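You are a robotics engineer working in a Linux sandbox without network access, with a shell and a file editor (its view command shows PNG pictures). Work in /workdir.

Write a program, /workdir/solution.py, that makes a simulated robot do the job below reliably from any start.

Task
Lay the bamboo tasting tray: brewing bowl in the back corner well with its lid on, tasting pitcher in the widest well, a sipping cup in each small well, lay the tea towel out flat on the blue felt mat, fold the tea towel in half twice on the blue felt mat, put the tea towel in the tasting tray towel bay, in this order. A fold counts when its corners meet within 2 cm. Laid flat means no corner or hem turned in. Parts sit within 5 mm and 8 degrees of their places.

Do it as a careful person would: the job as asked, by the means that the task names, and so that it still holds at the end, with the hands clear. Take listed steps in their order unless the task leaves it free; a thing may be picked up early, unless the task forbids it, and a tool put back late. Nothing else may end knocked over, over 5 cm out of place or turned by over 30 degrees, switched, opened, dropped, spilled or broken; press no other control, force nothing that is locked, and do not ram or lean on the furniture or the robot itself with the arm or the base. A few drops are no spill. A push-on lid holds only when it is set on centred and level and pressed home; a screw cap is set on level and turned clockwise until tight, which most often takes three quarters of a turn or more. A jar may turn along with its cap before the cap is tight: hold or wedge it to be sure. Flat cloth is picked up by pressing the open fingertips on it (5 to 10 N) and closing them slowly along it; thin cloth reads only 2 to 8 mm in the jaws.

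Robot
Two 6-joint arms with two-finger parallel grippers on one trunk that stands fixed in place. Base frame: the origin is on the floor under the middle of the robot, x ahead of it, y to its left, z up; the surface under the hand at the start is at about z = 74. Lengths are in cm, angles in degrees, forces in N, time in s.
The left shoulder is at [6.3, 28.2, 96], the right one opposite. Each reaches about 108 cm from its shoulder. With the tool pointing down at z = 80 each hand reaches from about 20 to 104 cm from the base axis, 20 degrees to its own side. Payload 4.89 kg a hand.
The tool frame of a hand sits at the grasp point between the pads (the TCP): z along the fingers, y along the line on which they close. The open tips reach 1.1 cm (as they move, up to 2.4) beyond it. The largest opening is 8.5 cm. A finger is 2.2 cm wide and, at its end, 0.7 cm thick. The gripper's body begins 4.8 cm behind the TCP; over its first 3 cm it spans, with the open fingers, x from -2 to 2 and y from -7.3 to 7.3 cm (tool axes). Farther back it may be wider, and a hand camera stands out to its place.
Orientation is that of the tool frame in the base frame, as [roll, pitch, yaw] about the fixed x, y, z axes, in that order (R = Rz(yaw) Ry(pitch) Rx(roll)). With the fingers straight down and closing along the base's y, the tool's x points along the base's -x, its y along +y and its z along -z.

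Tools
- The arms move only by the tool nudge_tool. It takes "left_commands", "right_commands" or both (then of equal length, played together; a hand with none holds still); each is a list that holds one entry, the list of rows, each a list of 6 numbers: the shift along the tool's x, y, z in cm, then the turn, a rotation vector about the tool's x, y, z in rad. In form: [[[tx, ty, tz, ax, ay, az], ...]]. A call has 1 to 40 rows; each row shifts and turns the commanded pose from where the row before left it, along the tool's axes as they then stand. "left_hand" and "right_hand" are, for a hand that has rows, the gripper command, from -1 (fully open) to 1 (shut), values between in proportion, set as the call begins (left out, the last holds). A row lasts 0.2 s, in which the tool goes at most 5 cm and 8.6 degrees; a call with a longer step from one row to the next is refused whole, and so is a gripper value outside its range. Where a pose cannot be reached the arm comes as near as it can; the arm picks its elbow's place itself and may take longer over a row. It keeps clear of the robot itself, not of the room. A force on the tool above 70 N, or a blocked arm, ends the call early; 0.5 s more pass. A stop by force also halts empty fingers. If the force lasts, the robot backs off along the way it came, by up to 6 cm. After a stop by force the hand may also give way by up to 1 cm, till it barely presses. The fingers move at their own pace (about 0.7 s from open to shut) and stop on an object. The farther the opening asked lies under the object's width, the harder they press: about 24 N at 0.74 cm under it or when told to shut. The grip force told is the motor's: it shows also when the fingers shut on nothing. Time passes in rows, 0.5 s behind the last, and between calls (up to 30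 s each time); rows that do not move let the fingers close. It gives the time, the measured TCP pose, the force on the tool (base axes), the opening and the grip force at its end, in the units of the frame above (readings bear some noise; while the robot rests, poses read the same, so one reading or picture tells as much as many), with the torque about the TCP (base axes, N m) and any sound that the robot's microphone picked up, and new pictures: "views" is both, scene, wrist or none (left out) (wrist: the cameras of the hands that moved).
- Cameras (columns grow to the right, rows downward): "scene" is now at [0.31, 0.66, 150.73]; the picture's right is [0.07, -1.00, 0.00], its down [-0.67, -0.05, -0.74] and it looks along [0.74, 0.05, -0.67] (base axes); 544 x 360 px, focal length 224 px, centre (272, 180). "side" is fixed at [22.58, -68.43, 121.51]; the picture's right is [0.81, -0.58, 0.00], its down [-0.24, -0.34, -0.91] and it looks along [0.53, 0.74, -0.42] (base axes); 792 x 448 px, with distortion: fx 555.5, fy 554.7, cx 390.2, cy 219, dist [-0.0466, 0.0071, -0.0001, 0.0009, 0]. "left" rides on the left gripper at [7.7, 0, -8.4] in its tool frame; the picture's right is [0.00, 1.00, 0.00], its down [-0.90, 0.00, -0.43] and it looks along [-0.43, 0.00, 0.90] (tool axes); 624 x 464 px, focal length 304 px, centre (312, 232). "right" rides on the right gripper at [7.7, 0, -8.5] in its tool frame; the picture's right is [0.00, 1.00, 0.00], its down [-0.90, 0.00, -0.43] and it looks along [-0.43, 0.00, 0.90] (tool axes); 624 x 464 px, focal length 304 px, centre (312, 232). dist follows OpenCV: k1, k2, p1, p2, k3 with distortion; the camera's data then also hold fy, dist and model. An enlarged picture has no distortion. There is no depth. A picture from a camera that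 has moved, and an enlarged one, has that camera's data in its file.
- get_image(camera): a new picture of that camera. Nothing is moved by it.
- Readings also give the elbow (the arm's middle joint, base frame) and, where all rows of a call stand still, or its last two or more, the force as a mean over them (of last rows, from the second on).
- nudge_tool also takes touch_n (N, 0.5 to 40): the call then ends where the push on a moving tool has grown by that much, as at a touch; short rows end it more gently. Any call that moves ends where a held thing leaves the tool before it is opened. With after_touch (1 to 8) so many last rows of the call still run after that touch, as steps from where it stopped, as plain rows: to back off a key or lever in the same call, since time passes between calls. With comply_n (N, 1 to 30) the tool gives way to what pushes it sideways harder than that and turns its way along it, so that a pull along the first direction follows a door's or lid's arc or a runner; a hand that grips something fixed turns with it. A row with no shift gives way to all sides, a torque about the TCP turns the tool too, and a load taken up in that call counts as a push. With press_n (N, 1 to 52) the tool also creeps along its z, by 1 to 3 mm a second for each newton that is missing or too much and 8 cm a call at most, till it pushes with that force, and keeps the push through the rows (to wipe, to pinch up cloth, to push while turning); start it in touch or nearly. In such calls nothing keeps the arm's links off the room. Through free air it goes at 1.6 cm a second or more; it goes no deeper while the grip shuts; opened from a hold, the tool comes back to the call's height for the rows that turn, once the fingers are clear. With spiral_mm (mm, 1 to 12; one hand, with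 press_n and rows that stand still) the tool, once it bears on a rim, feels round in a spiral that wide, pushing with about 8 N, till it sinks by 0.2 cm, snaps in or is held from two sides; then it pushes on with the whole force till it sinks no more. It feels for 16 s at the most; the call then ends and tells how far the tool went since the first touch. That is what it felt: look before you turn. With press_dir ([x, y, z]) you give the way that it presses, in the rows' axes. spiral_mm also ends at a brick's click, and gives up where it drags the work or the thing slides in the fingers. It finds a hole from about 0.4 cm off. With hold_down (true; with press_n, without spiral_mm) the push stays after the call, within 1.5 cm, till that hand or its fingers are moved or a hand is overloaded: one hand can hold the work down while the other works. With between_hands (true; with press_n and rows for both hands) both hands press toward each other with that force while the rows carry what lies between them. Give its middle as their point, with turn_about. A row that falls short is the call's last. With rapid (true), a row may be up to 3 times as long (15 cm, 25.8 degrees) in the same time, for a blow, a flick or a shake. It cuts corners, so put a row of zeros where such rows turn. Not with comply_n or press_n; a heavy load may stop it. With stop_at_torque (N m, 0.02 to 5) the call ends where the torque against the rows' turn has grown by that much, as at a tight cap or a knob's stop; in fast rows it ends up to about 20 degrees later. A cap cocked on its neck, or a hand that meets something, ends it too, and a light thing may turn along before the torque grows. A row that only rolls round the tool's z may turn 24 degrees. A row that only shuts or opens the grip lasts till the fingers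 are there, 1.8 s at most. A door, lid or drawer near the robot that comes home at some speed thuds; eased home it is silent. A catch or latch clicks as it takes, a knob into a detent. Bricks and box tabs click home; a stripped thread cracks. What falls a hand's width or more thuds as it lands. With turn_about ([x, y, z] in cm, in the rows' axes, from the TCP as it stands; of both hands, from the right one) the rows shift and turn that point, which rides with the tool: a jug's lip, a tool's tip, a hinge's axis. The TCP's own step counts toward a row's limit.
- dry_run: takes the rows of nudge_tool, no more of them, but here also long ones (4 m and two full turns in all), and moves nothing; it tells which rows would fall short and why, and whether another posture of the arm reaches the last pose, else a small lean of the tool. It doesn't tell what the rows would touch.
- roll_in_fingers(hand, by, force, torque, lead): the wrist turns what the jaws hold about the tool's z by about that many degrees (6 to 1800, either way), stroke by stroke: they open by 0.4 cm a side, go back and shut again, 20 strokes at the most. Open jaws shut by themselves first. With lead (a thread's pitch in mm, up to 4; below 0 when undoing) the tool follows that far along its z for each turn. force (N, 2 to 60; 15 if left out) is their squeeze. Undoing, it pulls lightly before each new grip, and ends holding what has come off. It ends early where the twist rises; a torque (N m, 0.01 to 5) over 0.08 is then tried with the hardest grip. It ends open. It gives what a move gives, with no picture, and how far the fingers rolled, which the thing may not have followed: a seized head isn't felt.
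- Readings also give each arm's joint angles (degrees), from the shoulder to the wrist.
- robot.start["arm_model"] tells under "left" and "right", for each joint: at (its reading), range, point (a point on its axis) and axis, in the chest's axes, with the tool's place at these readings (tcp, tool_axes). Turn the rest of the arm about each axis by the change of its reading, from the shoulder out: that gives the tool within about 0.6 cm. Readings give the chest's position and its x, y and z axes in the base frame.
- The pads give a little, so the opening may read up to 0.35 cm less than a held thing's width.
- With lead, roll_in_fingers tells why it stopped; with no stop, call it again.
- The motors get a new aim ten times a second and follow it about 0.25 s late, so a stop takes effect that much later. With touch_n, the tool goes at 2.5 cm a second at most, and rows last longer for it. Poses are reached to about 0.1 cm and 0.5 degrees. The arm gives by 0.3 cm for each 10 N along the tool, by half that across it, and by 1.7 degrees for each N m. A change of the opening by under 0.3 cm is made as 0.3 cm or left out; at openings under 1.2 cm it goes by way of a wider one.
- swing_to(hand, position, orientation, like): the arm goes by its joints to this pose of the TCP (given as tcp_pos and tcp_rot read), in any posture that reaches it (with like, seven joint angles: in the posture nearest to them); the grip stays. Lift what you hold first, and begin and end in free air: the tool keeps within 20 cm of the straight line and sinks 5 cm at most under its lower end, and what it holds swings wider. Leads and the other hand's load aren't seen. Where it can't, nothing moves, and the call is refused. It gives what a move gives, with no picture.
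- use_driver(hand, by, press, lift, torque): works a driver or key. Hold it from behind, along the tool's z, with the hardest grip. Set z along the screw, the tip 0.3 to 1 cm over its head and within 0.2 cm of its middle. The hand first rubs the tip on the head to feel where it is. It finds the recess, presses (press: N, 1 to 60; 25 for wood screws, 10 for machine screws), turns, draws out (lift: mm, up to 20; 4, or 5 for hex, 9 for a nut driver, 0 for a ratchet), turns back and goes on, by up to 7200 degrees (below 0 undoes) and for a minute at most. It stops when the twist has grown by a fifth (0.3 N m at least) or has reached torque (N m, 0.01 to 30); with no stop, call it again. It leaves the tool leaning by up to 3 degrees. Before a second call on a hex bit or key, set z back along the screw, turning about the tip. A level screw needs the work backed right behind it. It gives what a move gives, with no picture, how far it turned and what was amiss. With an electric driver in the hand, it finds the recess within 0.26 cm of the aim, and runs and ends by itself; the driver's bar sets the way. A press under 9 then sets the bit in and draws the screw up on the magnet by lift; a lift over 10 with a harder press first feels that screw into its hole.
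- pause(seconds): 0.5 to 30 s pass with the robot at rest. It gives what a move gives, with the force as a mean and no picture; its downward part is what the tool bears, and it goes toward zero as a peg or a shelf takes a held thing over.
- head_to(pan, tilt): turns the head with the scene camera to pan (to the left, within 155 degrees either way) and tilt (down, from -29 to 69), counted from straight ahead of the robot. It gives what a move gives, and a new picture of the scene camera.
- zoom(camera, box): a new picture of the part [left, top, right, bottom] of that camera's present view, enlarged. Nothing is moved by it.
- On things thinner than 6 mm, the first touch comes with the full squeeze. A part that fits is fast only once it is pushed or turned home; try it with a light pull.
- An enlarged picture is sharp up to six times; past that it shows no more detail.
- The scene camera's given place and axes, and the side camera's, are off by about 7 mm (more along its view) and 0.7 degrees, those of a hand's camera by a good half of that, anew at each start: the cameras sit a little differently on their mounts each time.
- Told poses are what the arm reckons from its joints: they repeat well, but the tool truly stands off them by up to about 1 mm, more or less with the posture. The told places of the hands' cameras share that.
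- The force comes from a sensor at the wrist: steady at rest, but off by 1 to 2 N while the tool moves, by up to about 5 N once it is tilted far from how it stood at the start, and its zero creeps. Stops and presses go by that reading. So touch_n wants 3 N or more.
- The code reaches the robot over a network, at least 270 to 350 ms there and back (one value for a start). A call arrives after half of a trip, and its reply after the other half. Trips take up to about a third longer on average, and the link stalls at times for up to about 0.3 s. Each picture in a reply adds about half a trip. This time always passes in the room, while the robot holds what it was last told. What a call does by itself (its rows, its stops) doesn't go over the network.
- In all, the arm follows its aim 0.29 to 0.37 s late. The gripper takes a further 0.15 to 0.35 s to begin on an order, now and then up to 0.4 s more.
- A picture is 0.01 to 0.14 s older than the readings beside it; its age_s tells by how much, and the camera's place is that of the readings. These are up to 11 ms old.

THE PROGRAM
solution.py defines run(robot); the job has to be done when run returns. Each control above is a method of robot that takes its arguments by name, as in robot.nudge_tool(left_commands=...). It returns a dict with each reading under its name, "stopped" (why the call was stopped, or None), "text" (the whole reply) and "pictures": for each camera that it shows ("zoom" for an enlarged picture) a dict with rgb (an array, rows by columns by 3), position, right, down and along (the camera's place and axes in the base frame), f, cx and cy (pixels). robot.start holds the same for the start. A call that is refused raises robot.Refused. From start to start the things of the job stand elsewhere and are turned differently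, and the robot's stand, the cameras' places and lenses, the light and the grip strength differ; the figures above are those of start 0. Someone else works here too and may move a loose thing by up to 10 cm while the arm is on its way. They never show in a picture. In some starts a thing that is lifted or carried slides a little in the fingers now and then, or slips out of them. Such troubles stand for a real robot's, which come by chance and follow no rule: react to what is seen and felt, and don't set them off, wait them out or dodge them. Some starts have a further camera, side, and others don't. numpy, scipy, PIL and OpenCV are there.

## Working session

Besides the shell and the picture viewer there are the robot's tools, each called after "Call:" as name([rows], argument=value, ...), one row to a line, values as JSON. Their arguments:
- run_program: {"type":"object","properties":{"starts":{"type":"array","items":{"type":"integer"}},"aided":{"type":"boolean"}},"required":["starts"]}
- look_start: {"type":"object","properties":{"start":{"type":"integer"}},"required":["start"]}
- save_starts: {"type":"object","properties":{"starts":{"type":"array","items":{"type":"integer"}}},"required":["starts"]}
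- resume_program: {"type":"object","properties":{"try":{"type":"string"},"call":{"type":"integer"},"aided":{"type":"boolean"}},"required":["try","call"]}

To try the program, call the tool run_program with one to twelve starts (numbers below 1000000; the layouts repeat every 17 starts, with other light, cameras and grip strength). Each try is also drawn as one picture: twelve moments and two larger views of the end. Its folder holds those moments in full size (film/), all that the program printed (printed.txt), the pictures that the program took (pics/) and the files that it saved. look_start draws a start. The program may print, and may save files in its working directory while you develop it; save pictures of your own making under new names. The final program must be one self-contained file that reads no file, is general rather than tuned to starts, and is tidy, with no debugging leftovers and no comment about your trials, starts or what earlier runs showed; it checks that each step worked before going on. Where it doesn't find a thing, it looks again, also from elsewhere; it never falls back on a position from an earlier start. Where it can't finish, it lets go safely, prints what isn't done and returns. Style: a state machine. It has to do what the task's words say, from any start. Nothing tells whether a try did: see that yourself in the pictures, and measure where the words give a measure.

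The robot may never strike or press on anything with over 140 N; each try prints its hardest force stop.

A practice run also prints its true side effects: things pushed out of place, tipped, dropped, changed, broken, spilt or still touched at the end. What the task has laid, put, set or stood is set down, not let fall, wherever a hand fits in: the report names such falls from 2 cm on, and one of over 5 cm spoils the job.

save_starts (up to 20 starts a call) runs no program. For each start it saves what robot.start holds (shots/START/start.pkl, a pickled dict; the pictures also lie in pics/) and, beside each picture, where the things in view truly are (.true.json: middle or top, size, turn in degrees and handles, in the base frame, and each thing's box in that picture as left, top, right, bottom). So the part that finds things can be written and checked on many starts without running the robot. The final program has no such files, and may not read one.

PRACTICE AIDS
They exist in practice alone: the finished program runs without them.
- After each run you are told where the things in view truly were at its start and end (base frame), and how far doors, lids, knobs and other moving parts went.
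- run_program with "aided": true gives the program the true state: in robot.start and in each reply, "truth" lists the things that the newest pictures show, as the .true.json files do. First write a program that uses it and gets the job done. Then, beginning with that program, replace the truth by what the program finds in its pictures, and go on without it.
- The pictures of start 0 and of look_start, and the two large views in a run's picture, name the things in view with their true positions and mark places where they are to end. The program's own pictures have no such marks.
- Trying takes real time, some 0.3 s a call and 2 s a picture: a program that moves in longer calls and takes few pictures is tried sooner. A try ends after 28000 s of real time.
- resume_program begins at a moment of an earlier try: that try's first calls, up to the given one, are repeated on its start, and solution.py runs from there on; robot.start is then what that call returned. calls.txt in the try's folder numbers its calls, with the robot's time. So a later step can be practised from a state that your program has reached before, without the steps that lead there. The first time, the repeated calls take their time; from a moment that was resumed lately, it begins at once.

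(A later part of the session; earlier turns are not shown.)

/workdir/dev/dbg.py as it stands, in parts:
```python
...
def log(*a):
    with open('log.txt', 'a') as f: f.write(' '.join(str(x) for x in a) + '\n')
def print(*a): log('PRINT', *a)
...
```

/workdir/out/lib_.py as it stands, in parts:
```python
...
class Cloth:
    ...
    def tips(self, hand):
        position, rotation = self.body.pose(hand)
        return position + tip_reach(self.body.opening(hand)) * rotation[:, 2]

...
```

View /workdir/out/m.png

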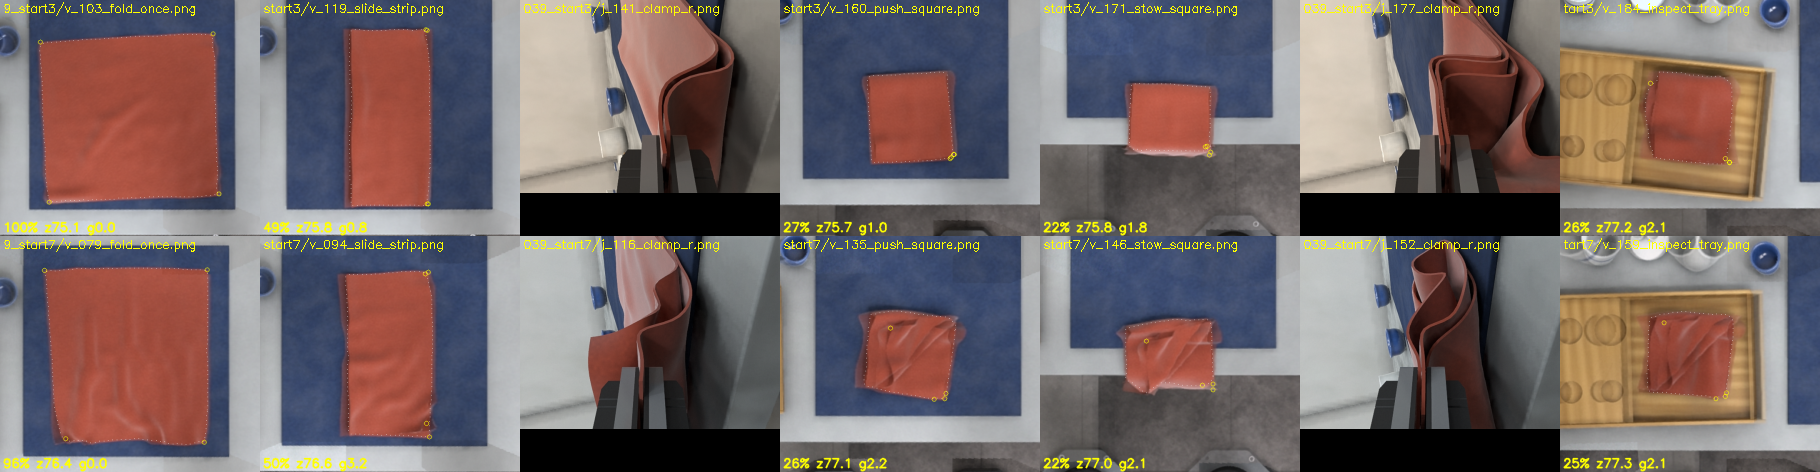

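```bash
cd /workdir && cat > out/t31.py <<'EOF'
import re,glob,ast,numpy as np,sys
rows=[]
for run in sys.argv[1:]:
  for d in sorted(glob.glob(f'/workdir/runs/{run}_start*'),key=lambda d:int(d.split('start')[1])):
    L=[l.replace('np.float64','') for l in open(d+'/log.txt')]
    ov=None; st=''; pend=None; turned=False
    def nums(s): return np.array([float(x) for x in s.strip('[] ').split()])
    for l in L:
        if l.startswith('OVER'): ov=l
        if l.startswith('LOOK'):
            st=l.split()[2]; O=np.array(ast.literal_eval(l[l.rindex('[['):]))
            if st=='slide_strip': turned=np.ptp(O[:,0])>29.2
            if pend: g=max(np.linalg.norm(a-b) for a in O for b in O); rows.append((pend[0],pend[1]+' -> %.1f'%g)); pend=None
        if l.startswith('CLAMP') and st=='stow_square':
            H=np.array(ast.literal_eval(l[l.index('[[') :l.index(']]')+2])); tips=[nums(x) for x in re.findall(r'\[[^\[\]]*\]',l[l.index(']]')+2:])]
            a,b,c=[nums(x) for x in re.findall(r'\[[^\[\]]*\]',ov[:ov.index('true')])]
            low=np.argmin(O[:,2]); g0=max(np.linalg.norm(p-q) for p in O for q in O)
            arc=np.hypot(58.5-O[:,0],74.2-O[:,2])
            pend=(c[1],f"{run}/{d.split('start')[1]:>2}{'T' if turned else ' '} R front {a[1]:.1f} top {b[1]:.1f} far {c[1]:.1f} | L {a[0]:.1f} {b[0]:.1f} {c[0]:.1f} | out {(58.5-O[:,0]).min():.1f} drop {74-O[low,2]:.1f} chord {arc.min():.1f}-{arc.max():.1f} bite {np.sort(tips[1][0]-H[:,0]).round(1)} w {l[6:l.index(']')+1]} g {g0:.1f}")
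for r in sorted(rows): print(r[1])
EOF
python3 out/t31.py 035 037 038 039 | cut -c1-200
```

```text
035/ 0  R front 3.8 top 2.4 far 3.8 | L 4.2 1.2 4.9 | out 1.5 drop 1.6 chord 1.7-3.2 bite [0.9 0.9 1.  2.4] w [0.41, 0.41] g 1.7 -> 1.7
035/10  R front 3.6 top 2.4 far 3.9 | L 3.9 2.5 4.5 | out 1.6 drop 1.0 chord 1.8-2.9 bite [0.9 0.9 1.1 2. ] w [0.36, 0.4] g 1.2 -> 1.8
035/ 6  R front 3.9 top 2.4 far 4.0 | L 4.1 1.6 4.9 | out 1.4 drop 1.2 chord 1.7-3.0 bite [0.8 1.  1.1 2. ] w [0.36, 0.41] g 1.3 -> 1.7
035/ 3  R front 3.8 top 2.3 far 4.0 | L 4.4 1.5 4.8 | out 1.5 drop 1.9 chord 1.8-3.1 bite [0.6 0.8 1.1 1.9] w [0.36, 0.39] g 1.4 -> 1.4
039/ 9T R front 4.0 top 2.3 far 4.1 | L 3.6 1.3 4.6 | out 1.2 drop 3.2 chord 2.9-3.7 bite [-0.1  0.1  0.2  0.8] w [0.37, 0.39] g 2.0 -> 1.6
037/79  R front 4.1 top 2.7 far 4.1 | L 4.3 2.1 4.8 | out 1.1 drop 1.3 chord 1.6-3.4 bite [1.  1.  1.  2.1] w [0.39, 0.44] g 1.9 -> 1.3
035/ 7  R front 3.9 top 2.5 far 4.2 | L 4.0 2.3 4.6 | out 1.7 drop 1.4 chord 2.0-3.3 bite [1.  1.1 1.2 2.3] w [0.41, 0.41] g 1.3 -> 1.4
038/91  R front 4.1 top 2.6 far 4.2 | L 3.8 1.7 4.6 | out 2.2 drop 2.7 chord 3.4-4.0 bite [2.7 2.7 2.8 3.4] w [0.38, 0.38] g 1.3 -> 1.2
035/11  R front 3.7 top 2.5 far 4.3 | L 3.7 2.3 4.4 | out 1.9 drop 1.1 chord 2.2-3.1 bite [1.4 1.4 1.6 2.1] w [0.39, 0.43] g 0.9 -> 1.0
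038/92  R front 3.6 top 2.0 far 4.3 | L 4.4 1.4 5.2 | out 1.6 drop 1.4 chord 1.8-2.8 bite [0.9 0.9 0.9 1.8] w [0.96, 0.4] g 1.3 -> 1.2
037/74  R front 3.9 top 2.5 far 4.3 | L 4.0 1.7 4.7 | out 1.8 drop 1.4 chord 2.1-3.4 bite [0.2 1.2 1.2 2.2] w [0.4, 0.4] g 2.2 -> 2.0
039/ 6  R front 3.6 top 2.3 far 4.4 | L 3.7 1.7 4.6 | out 1.2 drop 2.3 chord 1.2-3.3 bite [0.2 1.9 1.9 2.6] w [0.36, 0.41] g 2.9 -> 2.6
038/89  R front 3.9 top 2.6 far 4.5 | L 3.8 2.4 4.3 | out 1.8 drop 1.9 chord 2.5-3.3 bite [1.7 1.9 1.9 2.7] w [0.38, 0.38] g 1.4 -> 1.4
038/95  R front 3.7 top 2.2 far 4.5 | L 3.6 1.5 4.6 | out 1.9 drop 2.0 chord 2.5-3.3 bite [1.6 1.7 1.8 2.5] w [0.4, 0.4] g 1.0 -> 0.8
035/ 2  R front 3.8 top 2.0 far 4.5 | L 3.7 1.9 4.6 | out 1.8 drop 2.0 chord 2.6-3.3 bite [1.6 1.7 1.9 2.3] w [0.35, 0.39] g 0.9 -> 0.8
037/84  R front 4.0 top 2.0 far 4.5 | L 3.8 1.6 4.6 | out 1.9 drop 2.7 chord 2.8-3.9 bite [2.1 2.2 2.6 3.4] w [0.41, 0.41] g 1.1 -> 1.1
035/ 8  R front 3.9 top 1.6 far 4.5 | L 3.8 1.2 4.8 | out 1.6 drop 2.8 chord 2.6-3.8 bite [1.5 1.5 2.3 2.8] w [0.4, 0.43] g 1.2 -> 0.7
038/90  R front 3.8 top 1.9 far 4.5 | L 4.1 1.2 5.1 | out 1.7 drop 2.2 chord 2.5-3.4 bite [1.7 1.8 1.9 2.6] w [1.0, 0.4] g 1.1 -> 1.0
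038/85  R front 3.7 top 2.6 far 4.5 | L 3.3 2.4 3.9 | out 1.2 drop 1.8 chord 1.2-3.4 bite [0.2 2.3 2.3 2.6] w [0.41, 0.44] g 3.0 -> 3.1
035/ 5  R front 3.8 top 1.6 far 4.6 | L 4.1 1.1 5.2 | out 1.5 drop 3.1 chord 2.6-3.8 bite [1.9 1.9 2.6 3.3] w [0.35, 0.4] g 1.4 -> 1.3
037/82  R front 4.0 top 1.7 far 4.6 | L 3.8 1.2 4.8 | out 1.7 drop 3.0 chord 2.8-3.9 bite [1.3 1.4 2.1 2.8] w [0.4, 0.4] g 1.4 -> 1.4
038/93  R front 4.1 top 2.9 far 4.6 | L 3.7 2.7 4.4 | out 1.9 drop 1.6 chord 2.3-3.3 bite [1.6 1.7 2.  2.7] w [0.41, 0.41] g 1.4 -> 1.4
038/93  R front 3.7 top 2.0 far 4.6 | L 4.5 1.4 5.5 | out 1.6 drop 1.8 chord 2.2-3.0 bite [1.1 1.3 1.3 1.8] w [0.43, 0.41] g 1.2 -> 2.5
039/ 2  R front 4.1 top 1.5 far 4.7 | L 3.8 1.4 4.8 | out 2.1 drop 3.5 chord 3.9-4.5 bite [1.3 3.3 3.7 3.9] w [0.39, 0.43] g 1.2 -> 3.3
035/ 1  R front 3.8 top 1.4 far 4.7 | L 4.0 0.9 5.1 | out 1.5 drop 3.2 chord 2.6-4.0 bite [1.7 1.7 3.  3.4] w [0.41, 0.43] g 1.5 -> 1.1
038/94  R front 3.9 top 2.5 far 4.8 | L 3.9 2.3 4.4 | out 1.7 drop 2.4 chord 2.8-3.6 bite [1.5 1.6 1.9 2.5] w [0.4, 0.43] g 1.1 -> 0.8
039/ 1  R front 3.8 top 2.4 far 4.8 | L 3.9 1.9 4.6 | out 2.0 drop 2.4 chord 2.0-3.6 bite [0.6 2.4 2.5 2.7] w [0.41, 0.48] g 2.8 -> 2.3
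039/ 8  R front 3.8 top 2.5 far 4.8 | L 3.6 2.1 4.4 | out 1.9 drop 2.2 chord 3.0-3.7 bite [2.2 2.2 2.4 2.9] w [0.4, 0.43] g 1.2 -> 0.9
039/10  R front 4.1 top 2.8 far 4.8 | L 4.0 2.0 4.7 | out 1.8 drop 2.7 chord 2.8-4.1 bite [2.  2.  2.6 3.3] w [0.4, 0.4] g 1.4 -> 1.1
037/81  R front 4.5 top 2.0 far 4.9 | L 3.5 2.2 3.8 | out 0.9 drop 2.8 chord 2.4-4.6 bite [1.6 2.  2.7 3.5] w [0.39, 0.43] g 2.8 -> 2.5
035/ 4  R front 4.2 top 1.6 far 4.9 | L 4.2 1.3 5.3 | out 1.7 drop 3.1 chord 2.9-4.1 bite [1.9 2.  3.  3.3] w [0.37, 0.43] g 1.2 -> 0.9
038/86  R front 3.8 top 2.4 far 4.9 | L 3.7 1.7 4.5 | out 2.3 drop 2.6 chord 3.2-3.9 bite [2.4 2.6 2.6 3.2] w [0.41, 0.41] g 1.2 -> 1.3
037/77  R front 3.9 top 1.4 far 5.0 | L 3.9 1.0 5.1 | out 1.7 drop 3.5 chord 2.8-4.3 bite [1.9 2.  3.1 3.7] w [0.4, 0.43] g 1.6 -> 1.3
039/ 7  R front 4.4 top 2.0 far 5.0 | L 4.7 3.1 4.6 | out -5.6 drop 3.2 chord 2.9-5.7 bite [-4.8  2.2  3.1  3.2] w [0.32, 0.32] g 14.6 -> 16.4
039/ 0  R front 3.9 top 2.5 far 5.0 | L 3.9 2.3 4.5 | out 2.1 drop 2.4 chord 2.3-3.7 bite [0.7 2.  2.2 2.9] w [0.41, 0.49] g 2.5 -> 2.2
039/ 3T R front 4.1 top 1.2 far 5.0 | L 3.9 1.1 4.6 | out 0.5 drop 4.3 chord 4.0-4.5 bite [-0.7  1.5  1.5  2.9] w [0.36, 0.36] g 1.8 -> 19.1
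037/83  R front 4.2 top 1.8 far 5.4 | L 3.9 1.0 4.9 | out 1.8 drop 3.9 chord 3.3-4.8 bite [2.2 2.4 3.2 3.9] w [0.35, 0.41] g 1.6 -> 1.5
039/11  R front 4.0 top 1.4 far 5.4 | L 3.9 1.1 4.8 | out 1.5 drop 2.9 chord 2.7-3.9 bite [1.3 1.3 2.5 2.6] w [0.39, 0.43] g 1.2 -> 1.2
039/ 5  R front 4.4 top 2.1 far 5.5 | L 4.1 2.2 5.0 | out 2.0 drop 3.1 chord 3.4-4.3 bite [2.5 3.2 3.3 3.5] w [0.45, 1.04] g 1.5 -> 3.1
038/88  R front 4.3 top 2.4 far 5.6 | L 4.2 1.4 5.5 | out 2.1 drop 3.6 chord 3.8-4.7 bite [2.5 2.6 3.2 3.7] w [0.41, 0.44] g 1.3 -> 1.1
```

```bash
cd /workdir && cat > out/t32.py <<'EOF'
import re,glob,ast,numpy as np,sys
np.set_printoptions(precision=1,suppress=True,linewidth=200,floatmode='fixed',sign=' ')
for run in sys.argv[1:]:
  A={}
  for d in sorted(glob.glob(f'/workdir/runs/{run}_start*'),key=lambda d:int(d.split('start')[1])):
    L=[l.replace('np.float64','') for l in open(d+'/log.txt') if l.startswith('LOOK')]
    seq=[(l.split()[2],np.array(ast.literal_eval(l[l.rindex('[['):]))) for l in L]
    names=[s for s,_ in seq]
    if 'slide_strip' not in names or 'push_square' not in names or np.ptp(seq[names.index('slide_strip')][1][:,0])>29.2: continue
    P=seq[names.index('push_square')][1]; e=[O for i,(s,O) in enumerate(seq) if names[i-1]=='stow_square' and O[0,1]>10]
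    S=seq[names.index('slide_strip')][1]
    if not e or np.ptp(P,axis=0).max()>1.9 or np.ptp(e[0],axis=0).max()>1.9: continue
    for k,O in (('strip',np.array([S[0]-S[3],S[1]-S[2]])),('fold',P-P[2]),('bay',e[0]-e[0][2])): A.setdefault(k,[]).append(O)
  for k,v in A.items(): v=np.array(v); print(run,k,len(v),'mean',str(v.mean(0).round(1).tolist()),'sd',v.std(0).max(0))
EOF
python3 out/t32.py 035 037 038 039
```

```text
035 strip 11 mean [[-0.7, 0.2, -0.3], [-0.3, 0.5, -0.2]] sd [ 0.3  0.3  0.3]
035 fold 11 mean [[-0.9, -0.1, 0.2], [0.2, -0.2, 0.1], [0.0, 0.0, 0.0], [0.1, -0.2, 0.6]] sd [ 0.3  0.3  0.2]
035 bay 11 mean [[-0.3, -0.2, 0.4], [0.3, -0.1, 0.3], [0.0, 0.0, 0.0], [0.7, -0.2, 0.8]] sd [ 0.5  0.4  0.2]
037 strip 5 mean [[-0.6, 0.3, -0.1], [-0.3, 0.6, -0.2]] sd [ 0.1  0.3  0.2]
037 fold 5 mean [[-1.0, 0.1, 0.2], [0.3, -0.2, 0.1], [0.0, 0.0, 0.0], [-0.0, -0.0, 0.5]] sd [ 0.3  0.4  0.2]
037 bay 5 mean [[-1.1, 0.0, 0.1], [0.2, -0.2, 0.1], [0.0, 0.0, 0.0], [-0.2, -0.1, 0.6]] sd [ 0.4  0.5  0.2]
038 strip 9 mean [[-0.5, 0.1, -0.3], [-0.3, 0.6, -0.2]] sd [ 0.1  0.2  0.2]
038 fold 9 mean [[-0.5, 0.0, 0.2], [0.3, -0.0, 0.2], [0.0, 0.0, 0.0], [0.4, 0.0, 0.8]] sd [ 0.2  0.4  0.2]
038 bay 9 mean [[-0.5, -0.1, 0.4], [0.1, -0.0, 0.3], [0.0, 0.0, 0.0], [0.3, -0.1, 0.8]] sd [ 0.5  0.6  0.4]
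039 strip 3 mean [[-0.5, 0.3, -0.3], [-0.4, 0.4, -0.2]] sd [ 0.1  0.2  0.2]
039 fold 3 mean [[-0.7, 0.0, 0.5], [0.1, -0.0, 0.3], [0.0, 0.0, 0.0], [0.0, -0.0, 0.8]] sd [ 0.2  0.2  0.1]
039 bay 3 mean [[-0.9, -0.0, 0.2], [0.0, 0.0, 0.3], [0.0, 0.0, 0.0], [-0.3, -0.0, 0.8]] sd [ 0.4  0.2  0.2]
```

```bash
cd /workdir; grep -B3 -A7 "^SPAN" runs/039_start3/log.txt | head -12 | cut -c1-200;  grep -B3 -A7 "^SPAN" runs/039_start4/log.txt | head -12 | cut -c1-200; sed -n 58,66p runs/039_start3/calls.txt | cut -c1-150; grep -l "resum\|start.pkl" dev/*.py; head -12 dev/e11.py | cut -c1-200
```

```text
      tw [[78.9, 6.8, 78.9], [82.1, -17.5, 77.2], [78.2, -17.2, 104.0], [80.8, 5.9, 105.3]] 106.6 0.08
  [56 t=106.5 217s n=3 ] l [80.85, 4.71, 107.74] F[0.3, -2.8, 0.3] w=0.15 g=30.8 r [80.94, -15.66, 107.78] F[-1.0, 2.9, -0.7] w=0.15 g=30.3 
      tw [[79.0, 6.8, 78.8], [82.5, -17.3, 77.1], [78.2, -17.2, 104.0], [80.8, 5.9, 105.4]] 106.6 0.09
SPAN 19.12771340736144 {'left': 180, 'right': 0}
  [57 t=112.5 243s n=24 ] l [101.4, 4.84, 107.1] F[-0.9, -0.9, -1.5] w=0.15 g=30.7 r [101.61, -15.46, 107.29] F[-0.6, -1.5, -1.1] w=0.15 g=30.6 
      tw [[101.8, 6.5, 78.3], [106.2, -18.6, 77.3], [101.5, -17.3, 103.6], [102.9, 5.4, 105.0]] 106.4 0.09
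  [58 t=118.4 269s n=24 ] l [69.51, 3.94, 81.61] F[0.3, -0.7, -0.4] w=0.15 g=30.4 r [69.6, -15.13, 81.43] F[-0.5, -1.3, -1.4] w=0.15 g=30.5 
      tw [[95.8, 8.2, 74.5], [96.6, -8.1, 77.1], [71.0, -19.9, 78.4], [70.4, 5.2, 79.4]] 80.6 0.75
  [59 pic left]
  [60 pic right]
WIDE [16.3 16.8 17.6 20.2 20.2 20.3 20.1 20.2 20.6 20.8 21.1 21.5] 98.57485896911362 [[95.8, 8.2, 74.5], [96.6, -8.1, 77.1], [71.0, -19.9, 78.4], [70.4, 5.2, 79.4]]
--
      tw [[79.8, 4.1, 78.9], [83.0, -18.0, 80.3], [80.6, -16.4, 105.1], [80.3, 6.4, 106.4]] 107.1 0.09
  [90 t=167.7 386s n=3 ] l [80.99, 4.16, 107.8] F[0.0, -5.9, 0.9] w=0.25 g=23.7 r [81.01, -14.86, 107.77] F[-0.2, 5.8, 0.3] w=0.25 g=23.3 
      tw [[79.7, 4.1, 78.9], [83.1, -18.0, 80.3], [80.6, -16.4, 105.1], [80.3, 6.4, 106.5]] 107.1 0.09
SPAN 16.9826871641348 {'left': 180, 'right': 0}
  [91 t=173.6 414s n=24 ] l [101.47, 4.03, 107.0] F[1.2, -1.2, -1.2] w=0.25 g=24.2 r [101.73, -14.6, 107.31] F[0.9, 0.7, 0.7] w=0.25 g=24.2 
      tw [[103.6, 4.4, 79.0], [106.6, -17.4, 80.6], [103.6, -15.6, 105.0], [101.7, 5.6, 105.0]] 106.9 0.12
  [92 t=179.4 443s n=24 ] l [69.67, 2.94, 81.49] F[1.1, -0.8, -0.8] w=0.25 g=23.8 r [69.57, -13.82, 81.49] F[1.1, 0.2, 0.6] w=0.25 g=23.4 
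      tw [[96.4, 4.6, 74.5], [94.7, -10.0, 76.4], [70.9, -15.2, 79.1], [69.3, 5.1, 80.0]] 81.1 0.68
  [93 pic left]
  [94 pic right]
WIDE [20.  19.9 19.5 19.  18.8 18.7 18.7 18.7 18.8 18.9 19.3 19.6] 96.20245269405049 [[96.4, 4.6, 74.5], [94.7, -10.0, 76.4], [70.9, -15.2, 79.1], [69.3, 5.1, 80.0]]
58 118.4 s nudge_tool
59 118.8 s get_image
60 119.4 s get_image
61 127.7 s nudge_tool
62 133.4 s nudge_tool
63 133.8 s get_image
64 134.3 s get_image
65 142.6 s nudge_tool
66 148.4 s nudge_tool
dev/data.py
def side(r,b,h,name):
    cv2.imwrite('j_%03d_%s.png'%(r.n+1,name),r.get_image(camera=h)['pictures'][h]['rgb'][...,::-1])
def run(robot):
    r,j,b,c=setup(robot,False)
    r.get_image(camera='left'); log('T0',own(r).tolist())
    b.state=r.pause(seconds=10); r.get_image(camera='left'); log('T10',own(r).tolist())
    O=own(r); cen=O.mean(0)[:2]
    # press each raised corner down, coming from inside
    for k in np.argsort(-O[:,2])[:3]:
        p=own(r)[k,:2]; h='left' if p[1]>cen[1] else 'right'; u=np.sign(p-cen)
        rot=tool_down(-90*SIDE[h])
        a=p-u*(2.5,1.5); e=p+u*(-.3,-.8)
```

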